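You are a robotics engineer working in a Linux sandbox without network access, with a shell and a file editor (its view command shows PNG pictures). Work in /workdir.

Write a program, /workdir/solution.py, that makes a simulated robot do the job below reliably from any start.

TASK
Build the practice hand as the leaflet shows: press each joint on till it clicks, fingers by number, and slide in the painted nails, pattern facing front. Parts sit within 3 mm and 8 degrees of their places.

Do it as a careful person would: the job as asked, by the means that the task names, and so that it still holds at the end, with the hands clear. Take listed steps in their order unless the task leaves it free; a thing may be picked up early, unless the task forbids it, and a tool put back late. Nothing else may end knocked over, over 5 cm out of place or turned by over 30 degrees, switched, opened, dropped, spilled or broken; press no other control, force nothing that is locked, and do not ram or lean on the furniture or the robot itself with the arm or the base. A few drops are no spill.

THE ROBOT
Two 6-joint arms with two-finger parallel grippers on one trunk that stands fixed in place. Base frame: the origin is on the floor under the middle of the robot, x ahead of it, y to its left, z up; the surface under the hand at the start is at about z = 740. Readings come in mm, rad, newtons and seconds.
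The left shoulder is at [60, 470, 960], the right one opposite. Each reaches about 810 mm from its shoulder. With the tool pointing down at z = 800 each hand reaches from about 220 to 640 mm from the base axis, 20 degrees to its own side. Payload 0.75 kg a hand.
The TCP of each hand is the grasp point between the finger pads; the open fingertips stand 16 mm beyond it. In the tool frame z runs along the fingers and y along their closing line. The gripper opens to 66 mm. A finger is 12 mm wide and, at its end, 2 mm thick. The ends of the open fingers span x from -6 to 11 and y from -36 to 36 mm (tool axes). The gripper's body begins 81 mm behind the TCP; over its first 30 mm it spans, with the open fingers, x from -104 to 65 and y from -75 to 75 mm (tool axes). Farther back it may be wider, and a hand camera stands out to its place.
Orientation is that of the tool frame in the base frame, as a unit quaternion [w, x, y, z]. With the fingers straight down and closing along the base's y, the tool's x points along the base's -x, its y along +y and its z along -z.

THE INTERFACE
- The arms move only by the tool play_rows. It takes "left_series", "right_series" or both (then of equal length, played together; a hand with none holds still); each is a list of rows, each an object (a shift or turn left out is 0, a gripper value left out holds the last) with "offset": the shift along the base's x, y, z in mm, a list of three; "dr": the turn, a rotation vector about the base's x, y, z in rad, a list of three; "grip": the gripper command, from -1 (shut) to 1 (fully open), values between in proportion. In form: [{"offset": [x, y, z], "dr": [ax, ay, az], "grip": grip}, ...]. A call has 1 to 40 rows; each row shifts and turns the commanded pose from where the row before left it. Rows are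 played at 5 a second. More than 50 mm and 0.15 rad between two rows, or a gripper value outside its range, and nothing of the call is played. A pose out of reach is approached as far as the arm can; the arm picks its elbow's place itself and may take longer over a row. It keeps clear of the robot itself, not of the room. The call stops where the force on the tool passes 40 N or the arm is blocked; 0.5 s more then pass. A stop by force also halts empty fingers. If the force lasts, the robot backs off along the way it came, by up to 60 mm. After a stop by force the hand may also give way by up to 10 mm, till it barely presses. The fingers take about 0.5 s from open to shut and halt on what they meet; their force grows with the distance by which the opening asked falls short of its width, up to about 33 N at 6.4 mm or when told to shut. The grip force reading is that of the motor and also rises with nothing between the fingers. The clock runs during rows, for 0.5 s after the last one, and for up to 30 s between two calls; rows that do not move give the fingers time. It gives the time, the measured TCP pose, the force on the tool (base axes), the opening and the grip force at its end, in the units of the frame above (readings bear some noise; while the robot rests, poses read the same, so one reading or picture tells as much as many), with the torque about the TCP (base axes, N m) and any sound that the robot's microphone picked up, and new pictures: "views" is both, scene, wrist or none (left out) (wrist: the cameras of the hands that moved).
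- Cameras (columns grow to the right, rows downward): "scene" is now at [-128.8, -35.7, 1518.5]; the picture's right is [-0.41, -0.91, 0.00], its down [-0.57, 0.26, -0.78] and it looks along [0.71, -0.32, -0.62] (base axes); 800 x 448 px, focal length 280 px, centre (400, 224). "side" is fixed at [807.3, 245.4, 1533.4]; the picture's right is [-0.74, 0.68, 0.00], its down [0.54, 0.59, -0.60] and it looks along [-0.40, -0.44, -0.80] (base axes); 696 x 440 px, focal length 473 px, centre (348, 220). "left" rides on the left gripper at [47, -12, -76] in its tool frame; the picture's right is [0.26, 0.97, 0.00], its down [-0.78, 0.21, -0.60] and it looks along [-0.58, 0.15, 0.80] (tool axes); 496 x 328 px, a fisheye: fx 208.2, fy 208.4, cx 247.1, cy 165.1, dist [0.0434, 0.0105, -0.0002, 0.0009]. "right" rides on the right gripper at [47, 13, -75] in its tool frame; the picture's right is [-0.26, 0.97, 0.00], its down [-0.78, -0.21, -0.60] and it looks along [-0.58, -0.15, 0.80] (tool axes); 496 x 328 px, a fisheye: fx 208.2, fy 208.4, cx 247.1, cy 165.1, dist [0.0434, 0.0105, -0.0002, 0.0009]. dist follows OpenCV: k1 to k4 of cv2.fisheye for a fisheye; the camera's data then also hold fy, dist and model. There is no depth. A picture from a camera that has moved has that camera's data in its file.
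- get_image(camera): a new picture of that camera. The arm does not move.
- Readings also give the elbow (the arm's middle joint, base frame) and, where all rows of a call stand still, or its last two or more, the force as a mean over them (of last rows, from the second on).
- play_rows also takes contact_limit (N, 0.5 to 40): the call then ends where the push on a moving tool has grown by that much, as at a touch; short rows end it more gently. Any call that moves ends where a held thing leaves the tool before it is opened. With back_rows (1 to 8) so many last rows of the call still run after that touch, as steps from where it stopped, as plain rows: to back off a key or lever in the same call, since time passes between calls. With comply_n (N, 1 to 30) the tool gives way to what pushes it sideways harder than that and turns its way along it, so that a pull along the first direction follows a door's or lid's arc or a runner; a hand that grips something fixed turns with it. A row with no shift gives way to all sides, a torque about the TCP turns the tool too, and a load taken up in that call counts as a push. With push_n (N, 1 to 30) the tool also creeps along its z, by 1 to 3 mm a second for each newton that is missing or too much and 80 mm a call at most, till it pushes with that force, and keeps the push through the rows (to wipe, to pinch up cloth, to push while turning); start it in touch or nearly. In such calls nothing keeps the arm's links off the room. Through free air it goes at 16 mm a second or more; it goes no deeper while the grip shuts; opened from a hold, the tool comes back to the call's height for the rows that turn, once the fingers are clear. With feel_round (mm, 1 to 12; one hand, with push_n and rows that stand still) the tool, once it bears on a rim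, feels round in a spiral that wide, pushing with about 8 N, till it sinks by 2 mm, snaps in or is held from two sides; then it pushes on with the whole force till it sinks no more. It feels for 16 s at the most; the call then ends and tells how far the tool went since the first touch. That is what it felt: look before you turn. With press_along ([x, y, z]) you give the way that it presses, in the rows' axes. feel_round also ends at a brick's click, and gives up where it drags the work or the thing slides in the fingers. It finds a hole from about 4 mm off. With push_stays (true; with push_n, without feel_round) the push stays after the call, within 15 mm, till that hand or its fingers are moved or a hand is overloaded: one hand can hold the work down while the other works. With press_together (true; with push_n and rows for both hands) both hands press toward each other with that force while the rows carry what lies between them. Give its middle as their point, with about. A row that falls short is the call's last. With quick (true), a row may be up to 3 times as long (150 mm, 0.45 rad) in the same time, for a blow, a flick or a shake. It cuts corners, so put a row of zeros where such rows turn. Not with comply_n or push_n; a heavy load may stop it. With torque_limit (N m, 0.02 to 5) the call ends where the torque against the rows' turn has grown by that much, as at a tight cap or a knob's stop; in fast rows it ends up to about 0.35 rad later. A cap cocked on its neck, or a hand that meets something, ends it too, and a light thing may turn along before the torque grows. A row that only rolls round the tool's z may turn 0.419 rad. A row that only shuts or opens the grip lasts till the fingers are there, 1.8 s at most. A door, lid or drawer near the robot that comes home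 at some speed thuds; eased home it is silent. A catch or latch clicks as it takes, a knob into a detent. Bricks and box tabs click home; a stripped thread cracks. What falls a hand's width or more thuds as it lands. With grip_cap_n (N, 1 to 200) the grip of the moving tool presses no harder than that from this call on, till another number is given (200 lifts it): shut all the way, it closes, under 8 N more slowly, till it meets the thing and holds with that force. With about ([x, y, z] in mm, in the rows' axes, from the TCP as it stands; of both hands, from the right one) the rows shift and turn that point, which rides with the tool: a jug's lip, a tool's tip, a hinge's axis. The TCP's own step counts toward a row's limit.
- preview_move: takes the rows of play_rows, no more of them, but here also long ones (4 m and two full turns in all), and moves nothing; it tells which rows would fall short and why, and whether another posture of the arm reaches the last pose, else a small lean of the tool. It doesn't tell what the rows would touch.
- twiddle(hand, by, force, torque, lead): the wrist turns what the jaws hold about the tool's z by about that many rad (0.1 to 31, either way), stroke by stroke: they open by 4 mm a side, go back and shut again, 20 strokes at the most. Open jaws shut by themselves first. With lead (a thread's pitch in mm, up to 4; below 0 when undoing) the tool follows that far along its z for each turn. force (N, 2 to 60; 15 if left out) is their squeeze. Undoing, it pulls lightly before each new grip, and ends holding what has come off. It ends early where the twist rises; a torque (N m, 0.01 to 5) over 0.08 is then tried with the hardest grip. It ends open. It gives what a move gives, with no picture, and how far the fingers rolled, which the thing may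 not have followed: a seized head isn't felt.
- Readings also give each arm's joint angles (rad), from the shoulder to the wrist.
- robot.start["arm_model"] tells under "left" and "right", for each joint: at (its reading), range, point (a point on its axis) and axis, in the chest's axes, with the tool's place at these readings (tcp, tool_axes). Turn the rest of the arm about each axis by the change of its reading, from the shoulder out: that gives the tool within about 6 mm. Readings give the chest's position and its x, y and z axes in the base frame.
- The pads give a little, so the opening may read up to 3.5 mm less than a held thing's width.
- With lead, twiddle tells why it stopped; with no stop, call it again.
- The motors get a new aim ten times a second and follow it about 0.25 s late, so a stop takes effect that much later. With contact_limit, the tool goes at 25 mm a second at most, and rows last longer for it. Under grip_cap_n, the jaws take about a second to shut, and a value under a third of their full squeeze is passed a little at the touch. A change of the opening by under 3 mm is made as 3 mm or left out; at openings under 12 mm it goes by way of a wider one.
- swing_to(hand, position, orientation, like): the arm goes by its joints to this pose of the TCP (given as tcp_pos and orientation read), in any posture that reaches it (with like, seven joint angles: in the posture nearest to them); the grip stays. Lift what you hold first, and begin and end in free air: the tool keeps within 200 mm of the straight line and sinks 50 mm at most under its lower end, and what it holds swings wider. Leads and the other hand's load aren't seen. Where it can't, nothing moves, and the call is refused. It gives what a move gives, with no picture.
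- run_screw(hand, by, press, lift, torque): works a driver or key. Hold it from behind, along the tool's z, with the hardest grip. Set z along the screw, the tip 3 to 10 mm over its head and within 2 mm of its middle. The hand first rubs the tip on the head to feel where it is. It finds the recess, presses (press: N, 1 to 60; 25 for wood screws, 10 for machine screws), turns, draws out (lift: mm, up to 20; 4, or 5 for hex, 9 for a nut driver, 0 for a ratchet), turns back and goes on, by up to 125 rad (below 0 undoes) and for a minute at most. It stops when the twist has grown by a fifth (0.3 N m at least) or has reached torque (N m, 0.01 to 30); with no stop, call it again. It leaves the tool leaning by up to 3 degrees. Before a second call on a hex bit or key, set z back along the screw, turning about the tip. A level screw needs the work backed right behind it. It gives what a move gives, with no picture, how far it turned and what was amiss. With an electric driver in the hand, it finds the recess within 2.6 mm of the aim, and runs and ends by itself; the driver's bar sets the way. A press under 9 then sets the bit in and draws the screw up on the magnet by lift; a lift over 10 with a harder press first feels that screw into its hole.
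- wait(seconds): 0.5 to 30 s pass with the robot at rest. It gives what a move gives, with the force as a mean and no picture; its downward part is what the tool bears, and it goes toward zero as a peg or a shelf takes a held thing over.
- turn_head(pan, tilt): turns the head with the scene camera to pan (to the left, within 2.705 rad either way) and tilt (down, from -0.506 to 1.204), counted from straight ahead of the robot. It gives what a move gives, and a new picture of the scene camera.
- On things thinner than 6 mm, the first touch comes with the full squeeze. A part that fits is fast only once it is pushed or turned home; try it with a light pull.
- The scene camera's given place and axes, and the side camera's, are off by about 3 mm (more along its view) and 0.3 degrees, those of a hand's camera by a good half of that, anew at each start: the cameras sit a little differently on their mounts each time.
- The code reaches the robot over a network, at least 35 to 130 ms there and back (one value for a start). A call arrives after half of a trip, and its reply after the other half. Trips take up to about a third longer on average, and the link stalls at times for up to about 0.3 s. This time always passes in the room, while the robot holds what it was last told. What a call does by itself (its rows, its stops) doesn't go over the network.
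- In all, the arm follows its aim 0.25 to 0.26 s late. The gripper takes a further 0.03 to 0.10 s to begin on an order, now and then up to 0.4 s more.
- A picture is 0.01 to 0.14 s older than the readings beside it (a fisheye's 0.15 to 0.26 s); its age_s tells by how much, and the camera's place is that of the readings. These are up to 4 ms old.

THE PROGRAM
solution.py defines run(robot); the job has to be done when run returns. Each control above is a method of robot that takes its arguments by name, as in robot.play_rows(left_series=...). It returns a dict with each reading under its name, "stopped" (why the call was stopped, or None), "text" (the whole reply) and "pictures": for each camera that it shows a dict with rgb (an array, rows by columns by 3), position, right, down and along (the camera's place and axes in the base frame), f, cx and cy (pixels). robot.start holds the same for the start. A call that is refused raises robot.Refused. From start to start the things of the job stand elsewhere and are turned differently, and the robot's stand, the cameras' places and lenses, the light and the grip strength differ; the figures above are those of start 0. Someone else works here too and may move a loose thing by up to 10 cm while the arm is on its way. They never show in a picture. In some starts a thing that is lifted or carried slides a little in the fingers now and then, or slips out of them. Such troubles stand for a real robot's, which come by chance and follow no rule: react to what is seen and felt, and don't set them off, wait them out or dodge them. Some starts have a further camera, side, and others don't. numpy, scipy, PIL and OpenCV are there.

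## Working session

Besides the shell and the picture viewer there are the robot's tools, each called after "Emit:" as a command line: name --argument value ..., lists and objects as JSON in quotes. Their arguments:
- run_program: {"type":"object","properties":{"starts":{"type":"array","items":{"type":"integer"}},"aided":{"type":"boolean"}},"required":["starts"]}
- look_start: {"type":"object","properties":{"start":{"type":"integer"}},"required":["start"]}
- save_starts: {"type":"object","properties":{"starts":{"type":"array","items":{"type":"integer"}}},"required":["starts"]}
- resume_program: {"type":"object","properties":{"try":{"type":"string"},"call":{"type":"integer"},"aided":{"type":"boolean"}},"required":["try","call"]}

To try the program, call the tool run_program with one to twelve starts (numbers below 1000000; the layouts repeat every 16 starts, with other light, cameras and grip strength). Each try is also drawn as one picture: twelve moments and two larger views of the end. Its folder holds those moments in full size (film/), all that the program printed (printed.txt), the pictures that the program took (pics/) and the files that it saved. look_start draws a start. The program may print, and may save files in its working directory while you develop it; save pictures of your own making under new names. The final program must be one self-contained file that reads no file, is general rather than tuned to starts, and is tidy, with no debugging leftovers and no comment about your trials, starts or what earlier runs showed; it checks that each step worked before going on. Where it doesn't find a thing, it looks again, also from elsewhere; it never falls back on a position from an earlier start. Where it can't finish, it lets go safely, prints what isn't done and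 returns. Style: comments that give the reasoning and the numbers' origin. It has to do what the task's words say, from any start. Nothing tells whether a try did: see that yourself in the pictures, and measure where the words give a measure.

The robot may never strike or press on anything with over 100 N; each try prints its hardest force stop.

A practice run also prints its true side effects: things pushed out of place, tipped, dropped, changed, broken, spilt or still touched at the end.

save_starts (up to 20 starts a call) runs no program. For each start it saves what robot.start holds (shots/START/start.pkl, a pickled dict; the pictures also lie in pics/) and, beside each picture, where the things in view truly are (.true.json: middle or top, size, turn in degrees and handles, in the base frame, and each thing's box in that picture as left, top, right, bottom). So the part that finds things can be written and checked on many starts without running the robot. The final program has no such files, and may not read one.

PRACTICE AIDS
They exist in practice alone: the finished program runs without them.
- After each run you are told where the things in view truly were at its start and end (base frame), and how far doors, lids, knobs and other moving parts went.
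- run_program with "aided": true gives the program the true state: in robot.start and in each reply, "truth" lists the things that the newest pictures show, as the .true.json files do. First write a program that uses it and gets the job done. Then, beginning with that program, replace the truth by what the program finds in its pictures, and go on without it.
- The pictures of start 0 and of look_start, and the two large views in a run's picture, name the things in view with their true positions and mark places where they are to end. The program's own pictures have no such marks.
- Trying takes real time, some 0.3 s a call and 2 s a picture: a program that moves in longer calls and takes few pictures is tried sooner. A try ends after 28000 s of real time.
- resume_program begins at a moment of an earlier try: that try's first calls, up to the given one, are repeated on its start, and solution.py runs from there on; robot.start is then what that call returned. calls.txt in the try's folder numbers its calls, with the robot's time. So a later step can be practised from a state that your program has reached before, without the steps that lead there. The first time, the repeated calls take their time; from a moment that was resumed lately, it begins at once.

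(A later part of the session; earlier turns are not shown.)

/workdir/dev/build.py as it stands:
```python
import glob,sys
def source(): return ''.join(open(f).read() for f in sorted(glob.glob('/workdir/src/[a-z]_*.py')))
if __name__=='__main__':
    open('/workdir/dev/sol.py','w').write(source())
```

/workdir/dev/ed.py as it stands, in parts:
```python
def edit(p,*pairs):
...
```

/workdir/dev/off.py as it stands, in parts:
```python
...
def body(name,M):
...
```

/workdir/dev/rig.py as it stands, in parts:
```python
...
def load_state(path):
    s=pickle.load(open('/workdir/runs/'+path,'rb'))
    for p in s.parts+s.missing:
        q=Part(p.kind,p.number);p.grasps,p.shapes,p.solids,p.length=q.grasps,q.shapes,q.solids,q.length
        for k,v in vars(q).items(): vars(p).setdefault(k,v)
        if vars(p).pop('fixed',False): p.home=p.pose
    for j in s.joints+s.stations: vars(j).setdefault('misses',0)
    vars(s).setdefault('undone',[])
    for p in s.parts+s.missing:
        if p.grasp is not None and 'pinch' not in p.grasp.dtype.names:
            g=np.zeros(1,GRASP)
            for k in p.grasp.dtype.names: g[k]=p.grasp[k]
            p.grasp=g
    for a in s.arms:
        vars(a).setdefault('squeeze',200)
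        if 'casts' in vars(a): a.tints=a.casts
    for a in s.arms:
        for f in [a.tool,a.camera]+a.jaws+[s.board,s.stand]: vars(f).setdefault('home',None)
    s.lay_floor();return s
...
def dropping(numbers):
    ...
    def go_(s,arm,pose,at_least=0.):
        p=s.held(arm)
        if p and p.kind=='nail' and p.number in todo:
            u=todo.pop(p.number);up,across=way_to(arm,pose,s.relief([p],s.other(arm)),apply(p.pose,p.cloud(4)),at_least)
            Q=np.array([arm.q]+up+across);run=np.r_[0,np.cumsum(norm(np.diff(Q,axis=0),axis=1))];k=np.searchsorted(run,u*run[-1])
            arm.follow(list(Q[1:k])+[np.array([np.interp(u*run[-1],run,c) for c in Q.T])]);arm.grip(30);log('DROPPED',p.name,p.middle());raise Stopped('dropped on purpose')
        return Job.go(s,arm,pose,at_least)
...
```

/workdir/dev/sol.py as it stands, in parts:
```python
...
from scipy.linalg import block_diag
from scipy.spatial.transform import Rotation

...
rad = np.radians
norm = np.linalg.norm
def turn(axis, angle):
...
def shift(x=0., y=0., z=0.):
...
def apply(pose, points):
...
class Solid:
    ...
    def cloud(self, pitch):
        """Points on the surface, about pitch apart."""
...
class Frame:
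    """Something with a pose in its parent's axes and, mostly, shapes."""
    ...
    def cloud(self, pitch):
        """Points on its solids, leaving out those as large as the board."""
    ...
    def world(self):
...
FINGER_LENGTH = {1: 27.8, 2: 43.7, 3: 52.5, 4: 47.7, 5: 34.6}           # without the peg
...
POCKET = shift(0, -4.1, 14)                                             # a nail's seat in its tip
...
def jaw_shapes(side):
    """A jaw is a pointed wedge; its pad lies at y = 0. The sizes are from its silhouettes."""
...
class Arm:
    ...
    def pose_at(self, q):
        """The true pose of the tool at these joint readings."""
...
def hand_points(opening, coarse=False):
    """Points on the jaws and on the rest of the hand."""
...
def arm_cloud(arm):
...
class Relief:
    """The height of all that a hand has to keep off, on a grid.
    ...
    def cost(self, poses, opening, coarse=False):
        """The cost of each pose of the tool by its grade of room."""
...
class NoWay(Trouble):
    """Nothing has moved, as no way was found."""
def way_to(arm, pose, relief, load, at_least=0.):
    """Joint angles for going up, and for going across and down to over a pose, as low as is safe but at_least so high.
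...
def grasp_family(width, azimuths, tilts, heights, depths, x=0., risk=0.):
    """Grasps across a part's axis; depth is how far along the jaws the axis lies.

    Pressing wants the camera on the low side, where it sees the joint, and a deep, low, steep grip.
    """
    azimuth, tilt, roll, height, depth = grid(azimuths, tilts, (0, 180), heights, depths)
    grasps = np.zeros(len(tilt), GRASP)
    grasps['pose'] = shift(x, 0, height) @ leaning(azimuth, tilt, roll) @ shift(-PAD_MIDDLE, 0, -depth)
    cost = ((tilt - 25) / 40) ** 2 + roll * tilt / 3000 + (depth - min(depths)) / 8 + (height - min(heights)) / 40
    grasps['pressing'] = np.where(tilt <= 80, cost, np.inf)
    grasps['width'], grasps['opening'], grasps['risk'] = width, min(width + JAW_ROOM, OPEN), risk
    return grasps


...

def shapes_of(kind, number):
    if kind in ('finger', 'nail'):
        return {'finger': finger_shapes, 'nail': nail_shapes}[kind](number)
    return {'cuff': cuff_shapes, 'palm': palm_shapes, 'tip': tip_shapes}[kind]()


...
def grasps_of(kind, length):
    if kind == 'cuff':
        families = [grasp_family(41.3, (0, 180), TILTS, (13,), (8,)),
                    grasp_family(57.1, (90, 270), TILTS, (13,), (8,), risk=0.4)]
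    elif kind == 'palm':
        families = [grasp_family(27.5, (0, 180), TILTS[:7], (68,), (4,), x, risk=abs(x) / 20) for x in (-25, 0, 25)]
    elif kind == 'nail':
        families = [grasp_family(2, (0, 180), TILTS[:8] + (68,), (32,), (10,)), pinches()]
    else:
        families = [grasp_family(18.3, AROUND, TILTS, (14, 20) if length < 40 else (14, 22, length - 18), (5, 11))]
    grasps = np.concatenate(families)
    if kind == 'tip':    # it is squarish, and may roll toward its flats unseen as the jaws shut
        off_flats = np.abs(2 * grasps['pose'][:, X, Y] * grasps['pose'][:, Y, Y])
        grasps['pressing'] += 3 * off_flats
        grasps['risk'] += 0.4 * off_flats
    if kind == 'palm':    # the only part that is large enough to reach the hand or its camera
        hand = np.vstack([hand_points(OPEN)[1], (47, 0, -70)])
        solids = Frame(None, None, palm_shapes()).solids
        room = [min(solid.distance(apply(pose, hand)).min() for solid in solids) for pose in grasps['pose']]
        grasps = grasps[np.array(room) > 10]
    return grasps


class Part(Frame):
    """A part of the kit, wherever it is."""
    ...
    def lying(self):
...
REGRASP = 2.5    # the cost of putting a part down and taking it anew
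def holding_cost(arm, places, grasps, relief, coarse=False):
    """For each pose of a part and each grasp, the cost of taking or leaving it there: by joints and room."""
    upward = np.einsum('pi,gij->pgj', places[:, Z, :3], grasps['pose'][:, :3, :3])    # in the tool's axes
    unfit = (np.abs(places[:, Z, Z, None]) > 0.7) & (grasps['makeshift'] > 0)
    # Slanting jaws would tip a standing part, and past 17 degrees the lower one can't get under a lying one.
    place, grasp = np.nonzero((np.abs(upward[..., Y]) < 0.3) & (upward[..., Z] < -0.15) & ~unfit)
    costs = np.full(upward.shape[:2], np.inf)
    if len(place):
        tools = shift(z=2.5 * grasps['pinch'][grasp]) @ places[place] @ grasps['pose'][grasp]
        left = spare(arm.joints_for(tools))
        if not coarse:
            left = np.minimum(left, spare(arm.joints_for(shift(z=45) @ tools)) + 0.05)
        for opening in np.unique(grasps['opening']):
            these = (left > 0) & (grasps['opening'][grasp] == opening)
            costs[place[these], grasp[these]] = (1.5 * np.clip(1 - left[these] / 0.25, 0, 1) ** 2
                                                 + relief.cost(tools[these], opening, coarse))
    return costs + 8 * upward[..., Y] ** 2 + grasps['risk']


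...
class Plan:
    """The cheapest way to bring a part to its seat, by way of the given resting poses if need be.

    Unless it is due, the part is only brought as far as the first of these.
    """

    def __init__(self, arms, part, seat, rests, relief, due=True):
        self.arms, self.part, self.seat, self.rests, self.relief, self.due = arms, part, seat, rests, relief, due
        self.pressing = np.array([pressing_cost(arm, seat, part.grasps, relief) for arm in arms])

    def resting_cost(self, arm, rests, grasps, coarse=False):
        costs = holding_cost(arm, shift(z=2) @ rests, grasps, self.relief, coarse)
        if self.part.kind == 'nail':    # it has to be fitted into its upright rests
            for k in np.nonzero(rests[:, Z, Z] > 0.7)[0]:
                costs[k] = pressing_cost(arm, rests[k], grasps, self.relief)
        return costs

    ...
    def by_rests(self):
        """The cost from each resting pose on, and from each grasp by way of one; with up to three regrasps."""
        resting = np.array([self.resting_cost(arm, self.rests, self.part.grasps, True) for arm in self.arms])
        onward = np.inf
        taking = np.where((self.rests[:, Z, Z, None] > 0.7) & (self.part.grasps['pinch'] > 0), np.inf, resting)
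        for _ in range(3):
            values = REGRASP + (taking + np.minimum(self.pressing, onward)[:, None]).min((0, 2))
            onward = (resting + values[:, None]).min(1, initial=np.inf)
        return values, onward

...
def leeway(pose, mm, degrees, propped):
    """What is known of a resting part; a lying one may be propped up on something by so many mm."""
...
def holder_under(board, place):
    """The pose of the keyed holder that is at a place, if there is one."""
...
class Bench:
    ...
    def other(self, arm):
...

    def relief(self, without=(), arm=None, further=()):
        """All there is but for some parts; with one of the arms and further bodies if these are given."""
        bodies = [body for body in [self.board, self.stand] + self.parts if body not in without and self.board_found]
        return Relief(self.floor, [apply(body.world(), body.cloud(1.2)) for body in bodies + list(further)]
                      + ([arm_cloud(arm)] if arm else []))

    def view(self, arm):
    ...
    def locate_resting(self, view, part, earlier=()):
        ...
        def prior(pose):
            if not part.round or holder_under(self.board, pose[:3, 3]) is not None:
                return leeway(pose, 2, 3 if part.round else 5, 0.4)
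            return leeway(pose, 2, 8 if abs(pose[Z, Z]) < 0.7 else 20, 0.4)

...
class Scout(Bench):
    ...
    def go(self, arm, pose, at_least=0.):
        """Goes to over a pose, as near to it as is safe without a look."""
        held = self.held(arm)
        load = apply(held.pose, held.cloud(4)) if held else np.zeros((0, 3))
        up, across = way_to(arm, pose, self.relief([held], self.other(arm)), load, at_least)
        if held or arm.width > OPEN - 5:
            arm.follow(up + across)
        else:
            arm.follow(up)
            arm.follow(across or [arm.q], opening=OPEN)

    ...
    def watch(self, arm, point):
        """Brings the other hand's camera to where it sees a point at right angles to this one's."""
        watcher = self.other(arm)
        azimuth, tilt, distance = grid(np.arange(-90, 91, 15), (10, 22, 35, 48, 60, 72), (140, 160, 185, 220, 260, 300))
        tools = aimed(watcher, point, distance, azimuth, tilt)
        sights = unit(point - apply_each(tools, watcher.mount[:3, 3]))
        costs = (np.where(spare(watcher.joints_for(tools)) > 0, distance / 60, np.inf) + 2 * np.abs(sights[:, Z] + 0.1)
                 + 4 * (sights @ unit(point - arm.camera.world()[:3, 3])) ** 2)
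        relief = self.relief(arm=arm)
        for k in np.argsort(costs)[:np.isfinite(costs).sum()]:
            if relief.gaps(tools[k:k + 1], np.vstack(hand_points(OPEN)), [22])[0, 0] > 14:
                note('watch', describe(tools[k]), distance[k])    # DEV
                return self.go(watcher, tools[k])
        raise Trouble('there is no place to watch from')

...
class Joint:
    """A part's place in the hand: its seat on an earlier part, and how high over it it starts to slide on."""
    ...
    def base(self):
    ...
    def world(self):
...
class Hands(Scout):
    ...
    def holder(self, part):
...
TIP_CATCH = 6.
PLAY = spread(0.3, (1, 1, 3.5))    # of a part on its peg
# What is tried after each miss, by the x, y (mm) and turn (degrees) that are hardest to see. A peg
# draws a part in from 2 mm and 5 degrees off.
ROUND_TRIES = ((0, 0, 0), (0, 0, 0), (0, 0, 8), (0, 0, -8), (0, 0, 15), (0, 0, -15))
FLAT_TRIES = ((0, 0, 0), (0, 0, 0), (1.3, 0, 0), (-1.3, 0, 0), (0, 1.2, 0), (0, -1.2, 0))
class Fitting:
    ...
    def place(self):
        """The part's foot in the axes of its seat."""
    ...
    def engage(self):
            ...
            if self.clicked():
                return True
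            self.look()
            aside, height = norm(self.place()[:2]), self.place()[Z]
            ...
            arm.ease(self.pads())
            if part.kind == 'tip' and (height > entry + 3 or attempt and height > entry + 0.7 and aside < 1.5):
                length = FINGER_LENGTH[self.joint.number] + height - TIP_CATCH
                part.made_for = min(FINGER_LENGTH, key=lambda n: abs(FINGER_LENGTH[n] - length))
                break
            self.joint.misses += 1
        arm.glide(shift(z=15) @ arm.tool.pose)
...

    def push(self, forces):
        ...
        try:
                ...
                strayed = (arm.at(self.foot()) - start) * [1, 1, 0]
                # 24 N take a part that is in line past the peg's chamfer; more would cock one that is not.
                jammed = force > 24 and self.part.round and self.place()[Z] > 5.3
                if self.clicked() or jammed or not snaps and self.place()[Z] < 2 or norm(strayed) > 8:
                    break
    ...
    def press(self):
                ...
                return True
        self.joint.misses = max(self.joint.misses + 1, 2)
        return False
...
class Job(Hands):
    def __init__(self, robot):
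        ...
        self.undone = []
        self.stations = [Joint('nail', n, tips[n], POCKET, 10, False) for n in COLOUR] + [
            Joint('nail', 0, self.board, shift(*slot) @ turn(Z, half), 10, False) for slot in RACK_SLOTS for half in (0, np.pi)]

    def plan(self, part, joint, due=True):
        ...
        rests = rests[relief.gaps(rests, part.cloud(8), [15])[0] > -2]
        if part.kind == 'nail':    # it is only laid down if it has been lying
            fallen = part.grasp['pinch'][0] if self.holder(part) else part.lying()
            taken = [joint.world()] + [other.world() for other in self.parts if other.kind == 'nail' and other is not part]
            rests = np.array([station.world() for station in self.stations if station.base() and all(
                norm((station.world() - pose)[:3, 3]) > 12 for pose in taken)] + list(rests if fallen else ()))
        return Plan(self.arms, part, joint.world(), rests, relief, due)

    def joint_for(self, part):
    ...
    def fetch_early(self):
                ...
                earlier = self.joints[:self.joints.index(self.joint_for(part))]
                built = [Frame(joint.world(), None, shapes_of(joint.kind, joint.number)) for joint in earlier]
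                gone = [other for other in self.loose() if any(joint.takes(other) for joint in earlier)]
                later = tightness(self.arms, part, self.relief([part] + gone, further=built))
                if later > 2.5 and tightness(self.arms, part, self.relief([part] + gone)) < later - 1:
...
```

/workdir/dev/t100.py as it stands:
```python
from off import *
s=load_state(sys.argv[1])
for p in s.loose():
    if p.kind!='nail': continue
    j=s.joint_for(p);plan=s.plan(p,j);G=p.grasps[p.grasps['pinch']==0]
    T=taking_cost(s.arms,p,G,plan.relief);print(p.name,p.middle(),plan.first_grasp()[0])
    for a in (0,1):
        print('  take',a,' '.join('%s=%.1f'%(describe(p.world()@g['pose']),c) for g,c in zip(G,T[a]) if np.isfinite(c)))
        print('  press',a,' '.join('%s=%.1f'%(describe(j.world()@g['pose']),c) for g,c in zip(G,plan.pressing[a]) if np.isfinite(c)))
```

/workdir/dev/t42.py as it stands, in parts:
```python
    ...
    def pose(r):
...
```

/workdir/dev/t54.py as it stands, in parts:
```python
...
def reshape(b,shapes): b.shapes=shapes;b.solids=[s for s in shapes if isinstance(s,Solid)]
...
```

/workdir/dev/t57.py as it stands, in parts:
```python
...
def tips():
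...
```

```bash
cd /workdir; python - <<'E'
import sys; sys.path.insert(0,'dev')
from ed import edit
edit('src/a_math.py', "from scipy.spatial.transform import Rotation", "from scipy.spatial import KDTree\nfrom scipy.spatial.transform import Rotation")
edit('src/i_scout.py', """        up, across = way_to(arm, pose, self.relief([held], self.other(arm)), load, at_least)
""", """        others = arm_cloud(self.other(arm))
        up, across = way_to(arm, pose, self.relief([held], [others]), load, at_least)
        # A relief knows no overhangs, and the other hand may be one.
        hand, tree = np.vstack(hand_points(round(arm.width))), KDTree(others)
        gaps = [tree.query(apply(tool, hand), distance_upper_bound=14)[0].min() for tool in arm.pose_at(np.array([arm.q] + up))]
        if min(gaps) < min(gaps[0] - 2, 14):
            raise NoWay('the other hand is over the %s one' % arm.hand)
""", """        relief = self.relief(arm=arm)
""", """        swings = shift(*point) @ turn(Z, rad([-18, -9, 0, 9, 18])) @ shift(*-point)    # as the part is turned into line
        relief = self.relief(clouds=[apply(swing, arm_cloud(arm)) for swing in swings])
""")
edit('src/h_bench.py', """    def relief(self, without=(), arm=None, further=()):
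        \"\"\"All there is but for some parts; with one of the arms and further bodies if these are given.\"\"\"
        bodies = [body for body in [self.board, self.stand] + self.parts if body not in without and self.board_found]
        return Relief(self.floor, [apply(body.world(), body.cloud(1.2)) for body in bodies + list(further)]
                      + ([arm_cloud(arm)] if arm else []))
""", """    def relief(self, without=(), clouds=()):
        \"\"\"All that is on the bench but for some parts, and any further clouds of points.\"\"\"
        bodies = [body for body in [self.board, self.stand] + self.parts if body not in without and self.board_found]
        return Relief(self.floor, [apply(body.world(), body.cloud(1.2)) for body in bodies] + list(clouds))
""", """            if not part.round or holder_under(self.board, pose[:3, 3]) is not None:
                return leeway(pose, 2, 3 if part.round else 5, 0.4)
""", """            if part.kind == 'nail' and not part.lying():
                return leeway(pose, 2, 1, 0.4)
            if not part.round or holder_under(self.board, pose[:3, 3]) is not None:
                return leeway(pose, 2, 3 if part.round else 5, 0.4)
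""")
edit('src/k_job.py', """                built = [Frame(joint.world(), None, shapes_of(joint.kind, joint.number)) for joint in earlier]
""", """                built = [apply(joint.world(), Part(joint.kind, joint.number).cloud(1.2)) for joint in earlier]
""", "self.relief([part] + gone, further=built)", "self.relief([part] + gone, built)",
"""        self.stations = [Joint('nail', n, tips[n], POCKET, 10, False) for n in COLOUR] + [
            Joint('nail', 0, self.board, shift(*slot) @ turn(Z, half), 10, False) for slot in RACK_SLOTS for half in (0, np.pi)]
""", """        # Where a nail can stand meanwhile, and at what cost. A pocket has 4 degrees of play, which gain a hand 14 mm of reach.
        self.stations = {Joint('nail', n, tips[n], POCKET @ turn(Z, rad(askew)), 10, False): abs(askew) / 3
                         for n in COLOUR for askew in (0, -4, 4)}
        self.stations.update({Joint('nail', 0, self.board, shift(*slot) @ turn(Z, half), 10, False): 0
                              for slot in RACK_SLOTS for half in (0, np.pi)})
""", """        if part.kind == 'nail':    # it is only laid down if it has been lying
            fallen = part.grasp['pinch'][0] if self.holder(part) else part.lying()
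            taken = [joint.world()] + [other.world() for other in self.parts if other.kind == 'nail' and other is not part]
            rests = np.array([station.world() for station in self.stations if station.base() and all(
                norm((station.world() - pose)[:3, 3]) > 12 for pose in taken)] + list(rests if fallen else ()))
        return Plan(self.arms, part, joint.world(), rests, relief, due)
""", """        choices = [(rest, 0) for rest in rests]
        if part.kind == 'nail':    # it is only laid down if it has been lying
            fallen = part.grasp['pinch'][0] if self.holder(part) else part.lying()
            taken = [joint.world()] + [other.world() for other in self.parts if other.kind == 'nail' and other is not part]
            choices = choices * int(fallen) + [(station.world(), toll) for station, toll in self.stations.items() if (
                station.base() and all(norm((station.world() - pose)[:3, 3]) > 12 for pose in taken))]
        return Plan(self.arms, part, joint.world(), choices, relief, due)
""")
edit('src/f_parts.py', """    \"\"\"The cheapest way to bring a part to its seat, by way of the given resting poses if need be.

    Unless it is due, the part is only brought as far as the first of these.
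    \"\"\"

    def __init__(self, arms, part, seat, rests, relief, due=True):
        self.arms, self.part, self.seat, self.rests, self.relief, self.due = arms, part, seat, rests, relief, due
""", """    \"\"\"The cheapest way to bring a part to its seat, by way of the given resting poses, each with its toll, if need be.

    Unless it is due, the part is only brought as far as the first of these.
    \"\"\"

    def __init__(self, arms, part, seat, rests, relief, due=True):
        self.arms, self.part, self.seat, self.relief, self.due = arms, part, seat, relief, due
        self.rests, self.tolls = np.reshape([pose for pose, _ in rests], (-1, 4, 4)), np.array([toll for _, toll in rests])
""", "values = REGRASP + (taking", "values = REGRASP + self.tolls + (taking",
"grasps['pressing'] = np.where(tilt <= 80, cost, np.inf)", "grasps['pressing'] = np.where(tilt < 90, cost, np.inf)",
"TILTS[:8] + (68,)", "TILTS[:8] + (68, 85)", "(upward[..., Z] < -0.15) & ~unfit", "(upward[..., Z] < -0.05) & ~unfit",
"""def shapes_of(kind, number):
    if kind in ('finger', 'nail'):
        return {'finger': finger_shapes, 'nail': nail_shapes}[kind](number)
    return {'cuff': cuff_shapes, 'palm': palm_shapes, 'tip': tip_shapes}[kind]()
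""", """def shapes_of(kind, number):
    if kind in ('finger', 'nail'):
        return {'finger': finger_shapes, 'nail': nail_shapes}[kind](number)
    return {'cuff': cuff_shapes, 'palm': palm_shapes, 'tip': tip_shapes}[kind]()
""")
edit('src/j_hands.py', """                # 24 N take a part that is in line past the peg's chamfer; more would cock one that is not.
                jammed = force > 24 and self.part.round and self.place()[Z] > 5.3
""", """                jammed = force > 24 and self.place()[Z] > IN_LINE.get(self.part.kind, np.inf)
""", """PLAY = spread""", """# 24 N bring a part at least so far down its peg if it is in line; more would cock one that is not.
IN_LINE = {'finger': 3., 'tip': 5.3}
PLAY = spread""", "ROUND_TRIES = ((0, 0, 0), (0, 0, 0), (0, 0, 8), (0, 0, -8), (0, 0, 15), (0, 0, -15))", "ROUND_TRIES = ((0, 0, 0), (0, 0, 0), (0, 0, 7), (0, 0, -7), (0, 0, 0), (0, 0, 14), (0, 0, -14))",
"""            if part.kind == 'tip' and (height > entry + 3 or attempt and height > entry + 0.7 and aside < 1.5):
                length = FINGER_LENGTH[self.joint.number] + height - TIP_CATCH
                part.made_for = min(FINGER_LENGTH, key=lambda n: abs(FINGER_LENGTH[n] - length))
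                break
""", """            # A tip that is out of line gets a millimetre past the peg's top; one that stays higher is at its catch.
            if part.kind == 'tip' and (height > entry + 1.5 or attempt and height > entry - 0.3 and aside < 1.5):
                length = FINGER_LENGTH[self.joint.number] + height - TIP_CATCH
                part.made_for = min(FINGER_LENGTH, key=lambda n: abs(FINGER_LENGTH[n] - length))
                if part.made_for != self.joint.number:
                    break
""", "self.joint.misses = max(self.joint.misses + 1, 2)", "self.joint.misses += 1")
E
python dev/build.py; cd dev; grep -n "relief(\|stations" *.py | grep -v "^sol.py" | cut -c1-140; sed -i 's/s.relief(\[p\],s.other(arm))/s.relief([p],[arm_cloud(s.other(arm))])/' rig.py
python - <<'E'
from ed import edit
edit('dev/rig.py', "    for j in s.joints+s.stations: vars(j).setdefault('misses',0)\n", """    if isinstance(s.stations,list):
        s.stations={Joint('nail',j.number,j.onto,j.seat@turn(Z,rad(a)),10,False):abs(a)/3 for j in s.stations for a in ((0,-4,4) if j.number else (0,))}
    for f in [j for a in s.arms for j in zip(a.jaws,(1,-1))]: f[0].shapes=f[0].solids=jaw_shapes(f[1]);f[0].clouds={}
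""")
E
python t100.py 051_start16/s0806.pkl | grep -A4 "^nail 1"
```

```text
rig.py:51:    for j in s.joints+s.stations: vars(j).setdefault('misses',0)
rig.py:91:            u=todo.pop(p.number);up,across=way_to(arm,pose,s.relief([p],s.other(arm)),apply(p.pose,p.cloud(4)),at_least)
sol_old.py:1662:    def relief(self, without=(), arm=None, further=()):
sol_old.py:1822:        up, across = way_to(arm, pose, self.relief([held], self.other(arm)), load, at_least)
sol_old.py:1855:        relief = self.relief(arm=arm)
sol_old.py:1868:        clear = self.relief().gaps(tools, np.vstack(hand_points(OPEN, True)), [13])[0] > 15
sol_old.py:2082:        tools = tools[(self.relief([part]).gaps(tools, -UP[None], [50])[0] > 0) & (spare(arm.joints_for(tools)) > 0)]
sol_old.py:2325:        self.stations = [Joint('nail', n, tips[n], POCKET, 10, False) for n in COLOUR] + [
sol_old.py:2329:        relief = self.relief([part])
sol_old.py:2338:            rests = np.array([station.world() for station in self.stations if station.base() and all(
sol_old.py:2373:                Fitting(self, part, arm, min(self.stations, key=lambda station: norm(station.world() - place))).carry_out()
sol_old.py:2381:        cost = tightness(self.arms, part, self.relief([part]))
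sol_old.py:2384:                eased = tightness(self.arms, part, self.relief([part, other]))
sol_old.py:2385:                if eased + tightness(self.arms, other, self.relief([other])) < cost - 2:
sol_old.py:2396:                later = tightness(self.arms, part, self.relief([part] + gone, further=built))
sol_old.py:2397:                if later > 2.5 and tightness(self.arms, part, self.relief([part] + gone)) < later - 1:
survey0.py:24:    costs=np.abs(aside)/15+np.abs(steeper)/7+np.abs(farther)/25+w.relief(w.held(arm)).cost(shift(z=-10)@tools,OPEN,True)
t70.py:6:    r=s.relief().tops[0]
t73.py:11:    r=s.relief().tops[0]
t90.py:4:rel=s.relief([part],s.other(arm));load=apply(part.pose,part.cloud(4))
x43.py:5:        joint=job.stations[7];nails=[p for p in job.parts if p.kind=='nail'];drops=[]
nail 1 [ 609.37 -290.61  769.  ] 12.559670913181222
  take 0 az-77 t0=0.1 az-77 t0=0.2 az-89 t15=1.2 az-77 t0=0.2 az-77 t0=0.1 az90 t15=0.0 az90 t15H=0.3 az90 t30=0.0 az90 t37=0.0 az90 t45=0.4
  press 0 
  take 1 
  press 1 az-89 t59=2.5 az-89 t59H=5.8 az-89 t74=2.1 az-89 t74H=6.6 az-89 t67=2.0 az-89 t67H=5.9 az-89 t84=2.9 az-89 t84H=9.1
```

```bash
cd /workdir; ls; wc -l src/*.py; python dev/build.py; cat dev/t30.py
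```

```text
dev
pics
runs
shots
solution.py
src
start0
tools
v
   148 src/a_math.py
   228 src/b_shapes.py
   284 src/c_vision.py
   274 src/d_arm.py
   135 src/e_clearance.py
   277 src/f_parts.py
   275 src/g_finding.py
   195 src/h_bench.py
   193 src/i_scout.py
   340 src/j_hands.py
   185 src/k_job.py
  2534 total
"""kinematic dry run of the planner on the true layouts"""
from t17 import *
import io,contextlib
class Kin:
    class Refused(Exception): pass
    def __init__(s,st):
        s.start=pickle.load(open(f'/workdir/shots/{st}/start.pkl','rb'));s.r={k:v for k,v in s.start.items() if k!='pictures'};s.n=0;s.rows=0;s.hold=18;s.minspare=9
        s.M={h:forward(h,np.delete(s.r[h+'_joint angles'],2)) for h in SIDE}
    def play_rows(s,views=None,grip_cap_n=None,**kw):
        (k,rows),=kw.items();h=k.split('_')[0];M=s.M[h];s.n+=1;s.rows+=len(rows)
        reach=lambda M:norm((M[:3,3]-shoulder(h))[:2])
        for r in rows:
            six=np.r_[r.get('offset',[0,0,0]),r.get('dr',[0,0,0])]
            assert norm(six[:3])<=50 and norm(six[3:])<=.15,six
            N=stepped(M,six);N[2,3]-=.038*(reach(N)-reach(M));M=N
            if 'grip' in r: s.r[h+'_gripper_width']=33*(r['grip']+1) or s.hold
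            s.minspare=min(s.minspare,spare(inverse(h,M)))
        s.M[h]=M;q=inverse(h,M);x,y,z,w=Rotation.from_matrix(M[:3,:3]).as_quat()
        s.r.update({h+'_tcp_pos':M[:3,3].copy(),h+'_orientation':[w,x,y,z],h+'_joint angles':np.insert(q,2,0),'text':'','stopped':None});return dict(s.r)
class Dry(Job):
    def look(s,*a): pass
    def view(s,*a): pass
    def sight(s,*a): pass
    def check_loose(s,*a): pass
    def look_for(s,part,arm): s.robot.hold=18 if part.round else None
    def locate_load(s,*a): return True
    def confirm(s,*a): return True
    def search(s):
        s.parts+=s.missing;s.missing=[]
    def pick(s,part,plan):
        c,arm,g=plan.first_grasp();s.robot.hold=g['width'][0];s.look_for=lambda *a:0
        s.txt.append('| %s@%d,%d %.1f %s %s%s'%(part.name,*part.middle()[:2],c,arm.hand[0],describe(part.world()@g['pose'][0]),'*'*int(g['makeshift'][0]>0)));super().pick(part,plan)
    def checkpoint(s,j):
        t=' '.join(s.txt)
        if t and (s.loud or t.count('|')>2 or '*' in t or 'blocker' in t or 'early' in t or 'nail' in t): print('  ',t,'%.0fs'%(time.time()-s.t))
        s.txt=[];s.t=time.time()
def press(s):
    s.arm.glide(s.joint.world()@inv(s.part.pose));s.hands.txt.append('> '+('' if s.joint.final else 'station%d '%s.joint.number)+describe(s.arm.tool.pose));return True
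Fitting.press=press;Fitting.clicked=lambda s:False;Fitting.look=lambda *a:0
sol.BAND[:]=1e-5
def dry(st,loud=False,change=None):
    r=Kin(st);w=Dry(r);w.txt=[];w.loud=loud;w.t=t=time.time()
    sol.note=lambda *a:w.txt.append(str(a)) if a[0] in('early','blocker') or loud and a[0]=='watch' else 0
    w.board.pose=shift(543,-98 if st==0 else -48,748)@turn(Z,rad(-90));w.board_found=True;w.parts=true_parts(st);w.missing=[]
    for k in range(5-sum(p.kind=='tip' for p in w.parts)):
        p=Part('tip');p.pose=shift(511+30*k,-372,750)@turn(Z,rad(59))@turn(X,rad(90))@shift(z=-18);w.parts.append(p)
    for n,c in zip((4,3,1,5,2),RACK_SLOTS):
        if not any(p.name=='nail %d'%n for p in w.parts): p=Part('nail',n);p.pose=w.board.pose@shift(*c);w.parts.append(p)
    if change: change(w)
    w.clutter=np.where((PL[:,0]>555)&(PL[:,1]<-405),810,740.);w.lay_floor();print('== start',st,len(w.parts))
    try:
        for a in w.arms: w.park(a)
        w.build()
    except Trouble as e: print('GIVE UP',e)
    w.checkpoint(0);w.finish();print('   calls',r.n,'rows',r.rows,'spare %.2f'%r.minspare,'%.0fs'%(time.time()-t))
if __name__=='__main__':
    for a in sys.argv[1:]: dry(abs(int(a)),a[0]=='+')
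```

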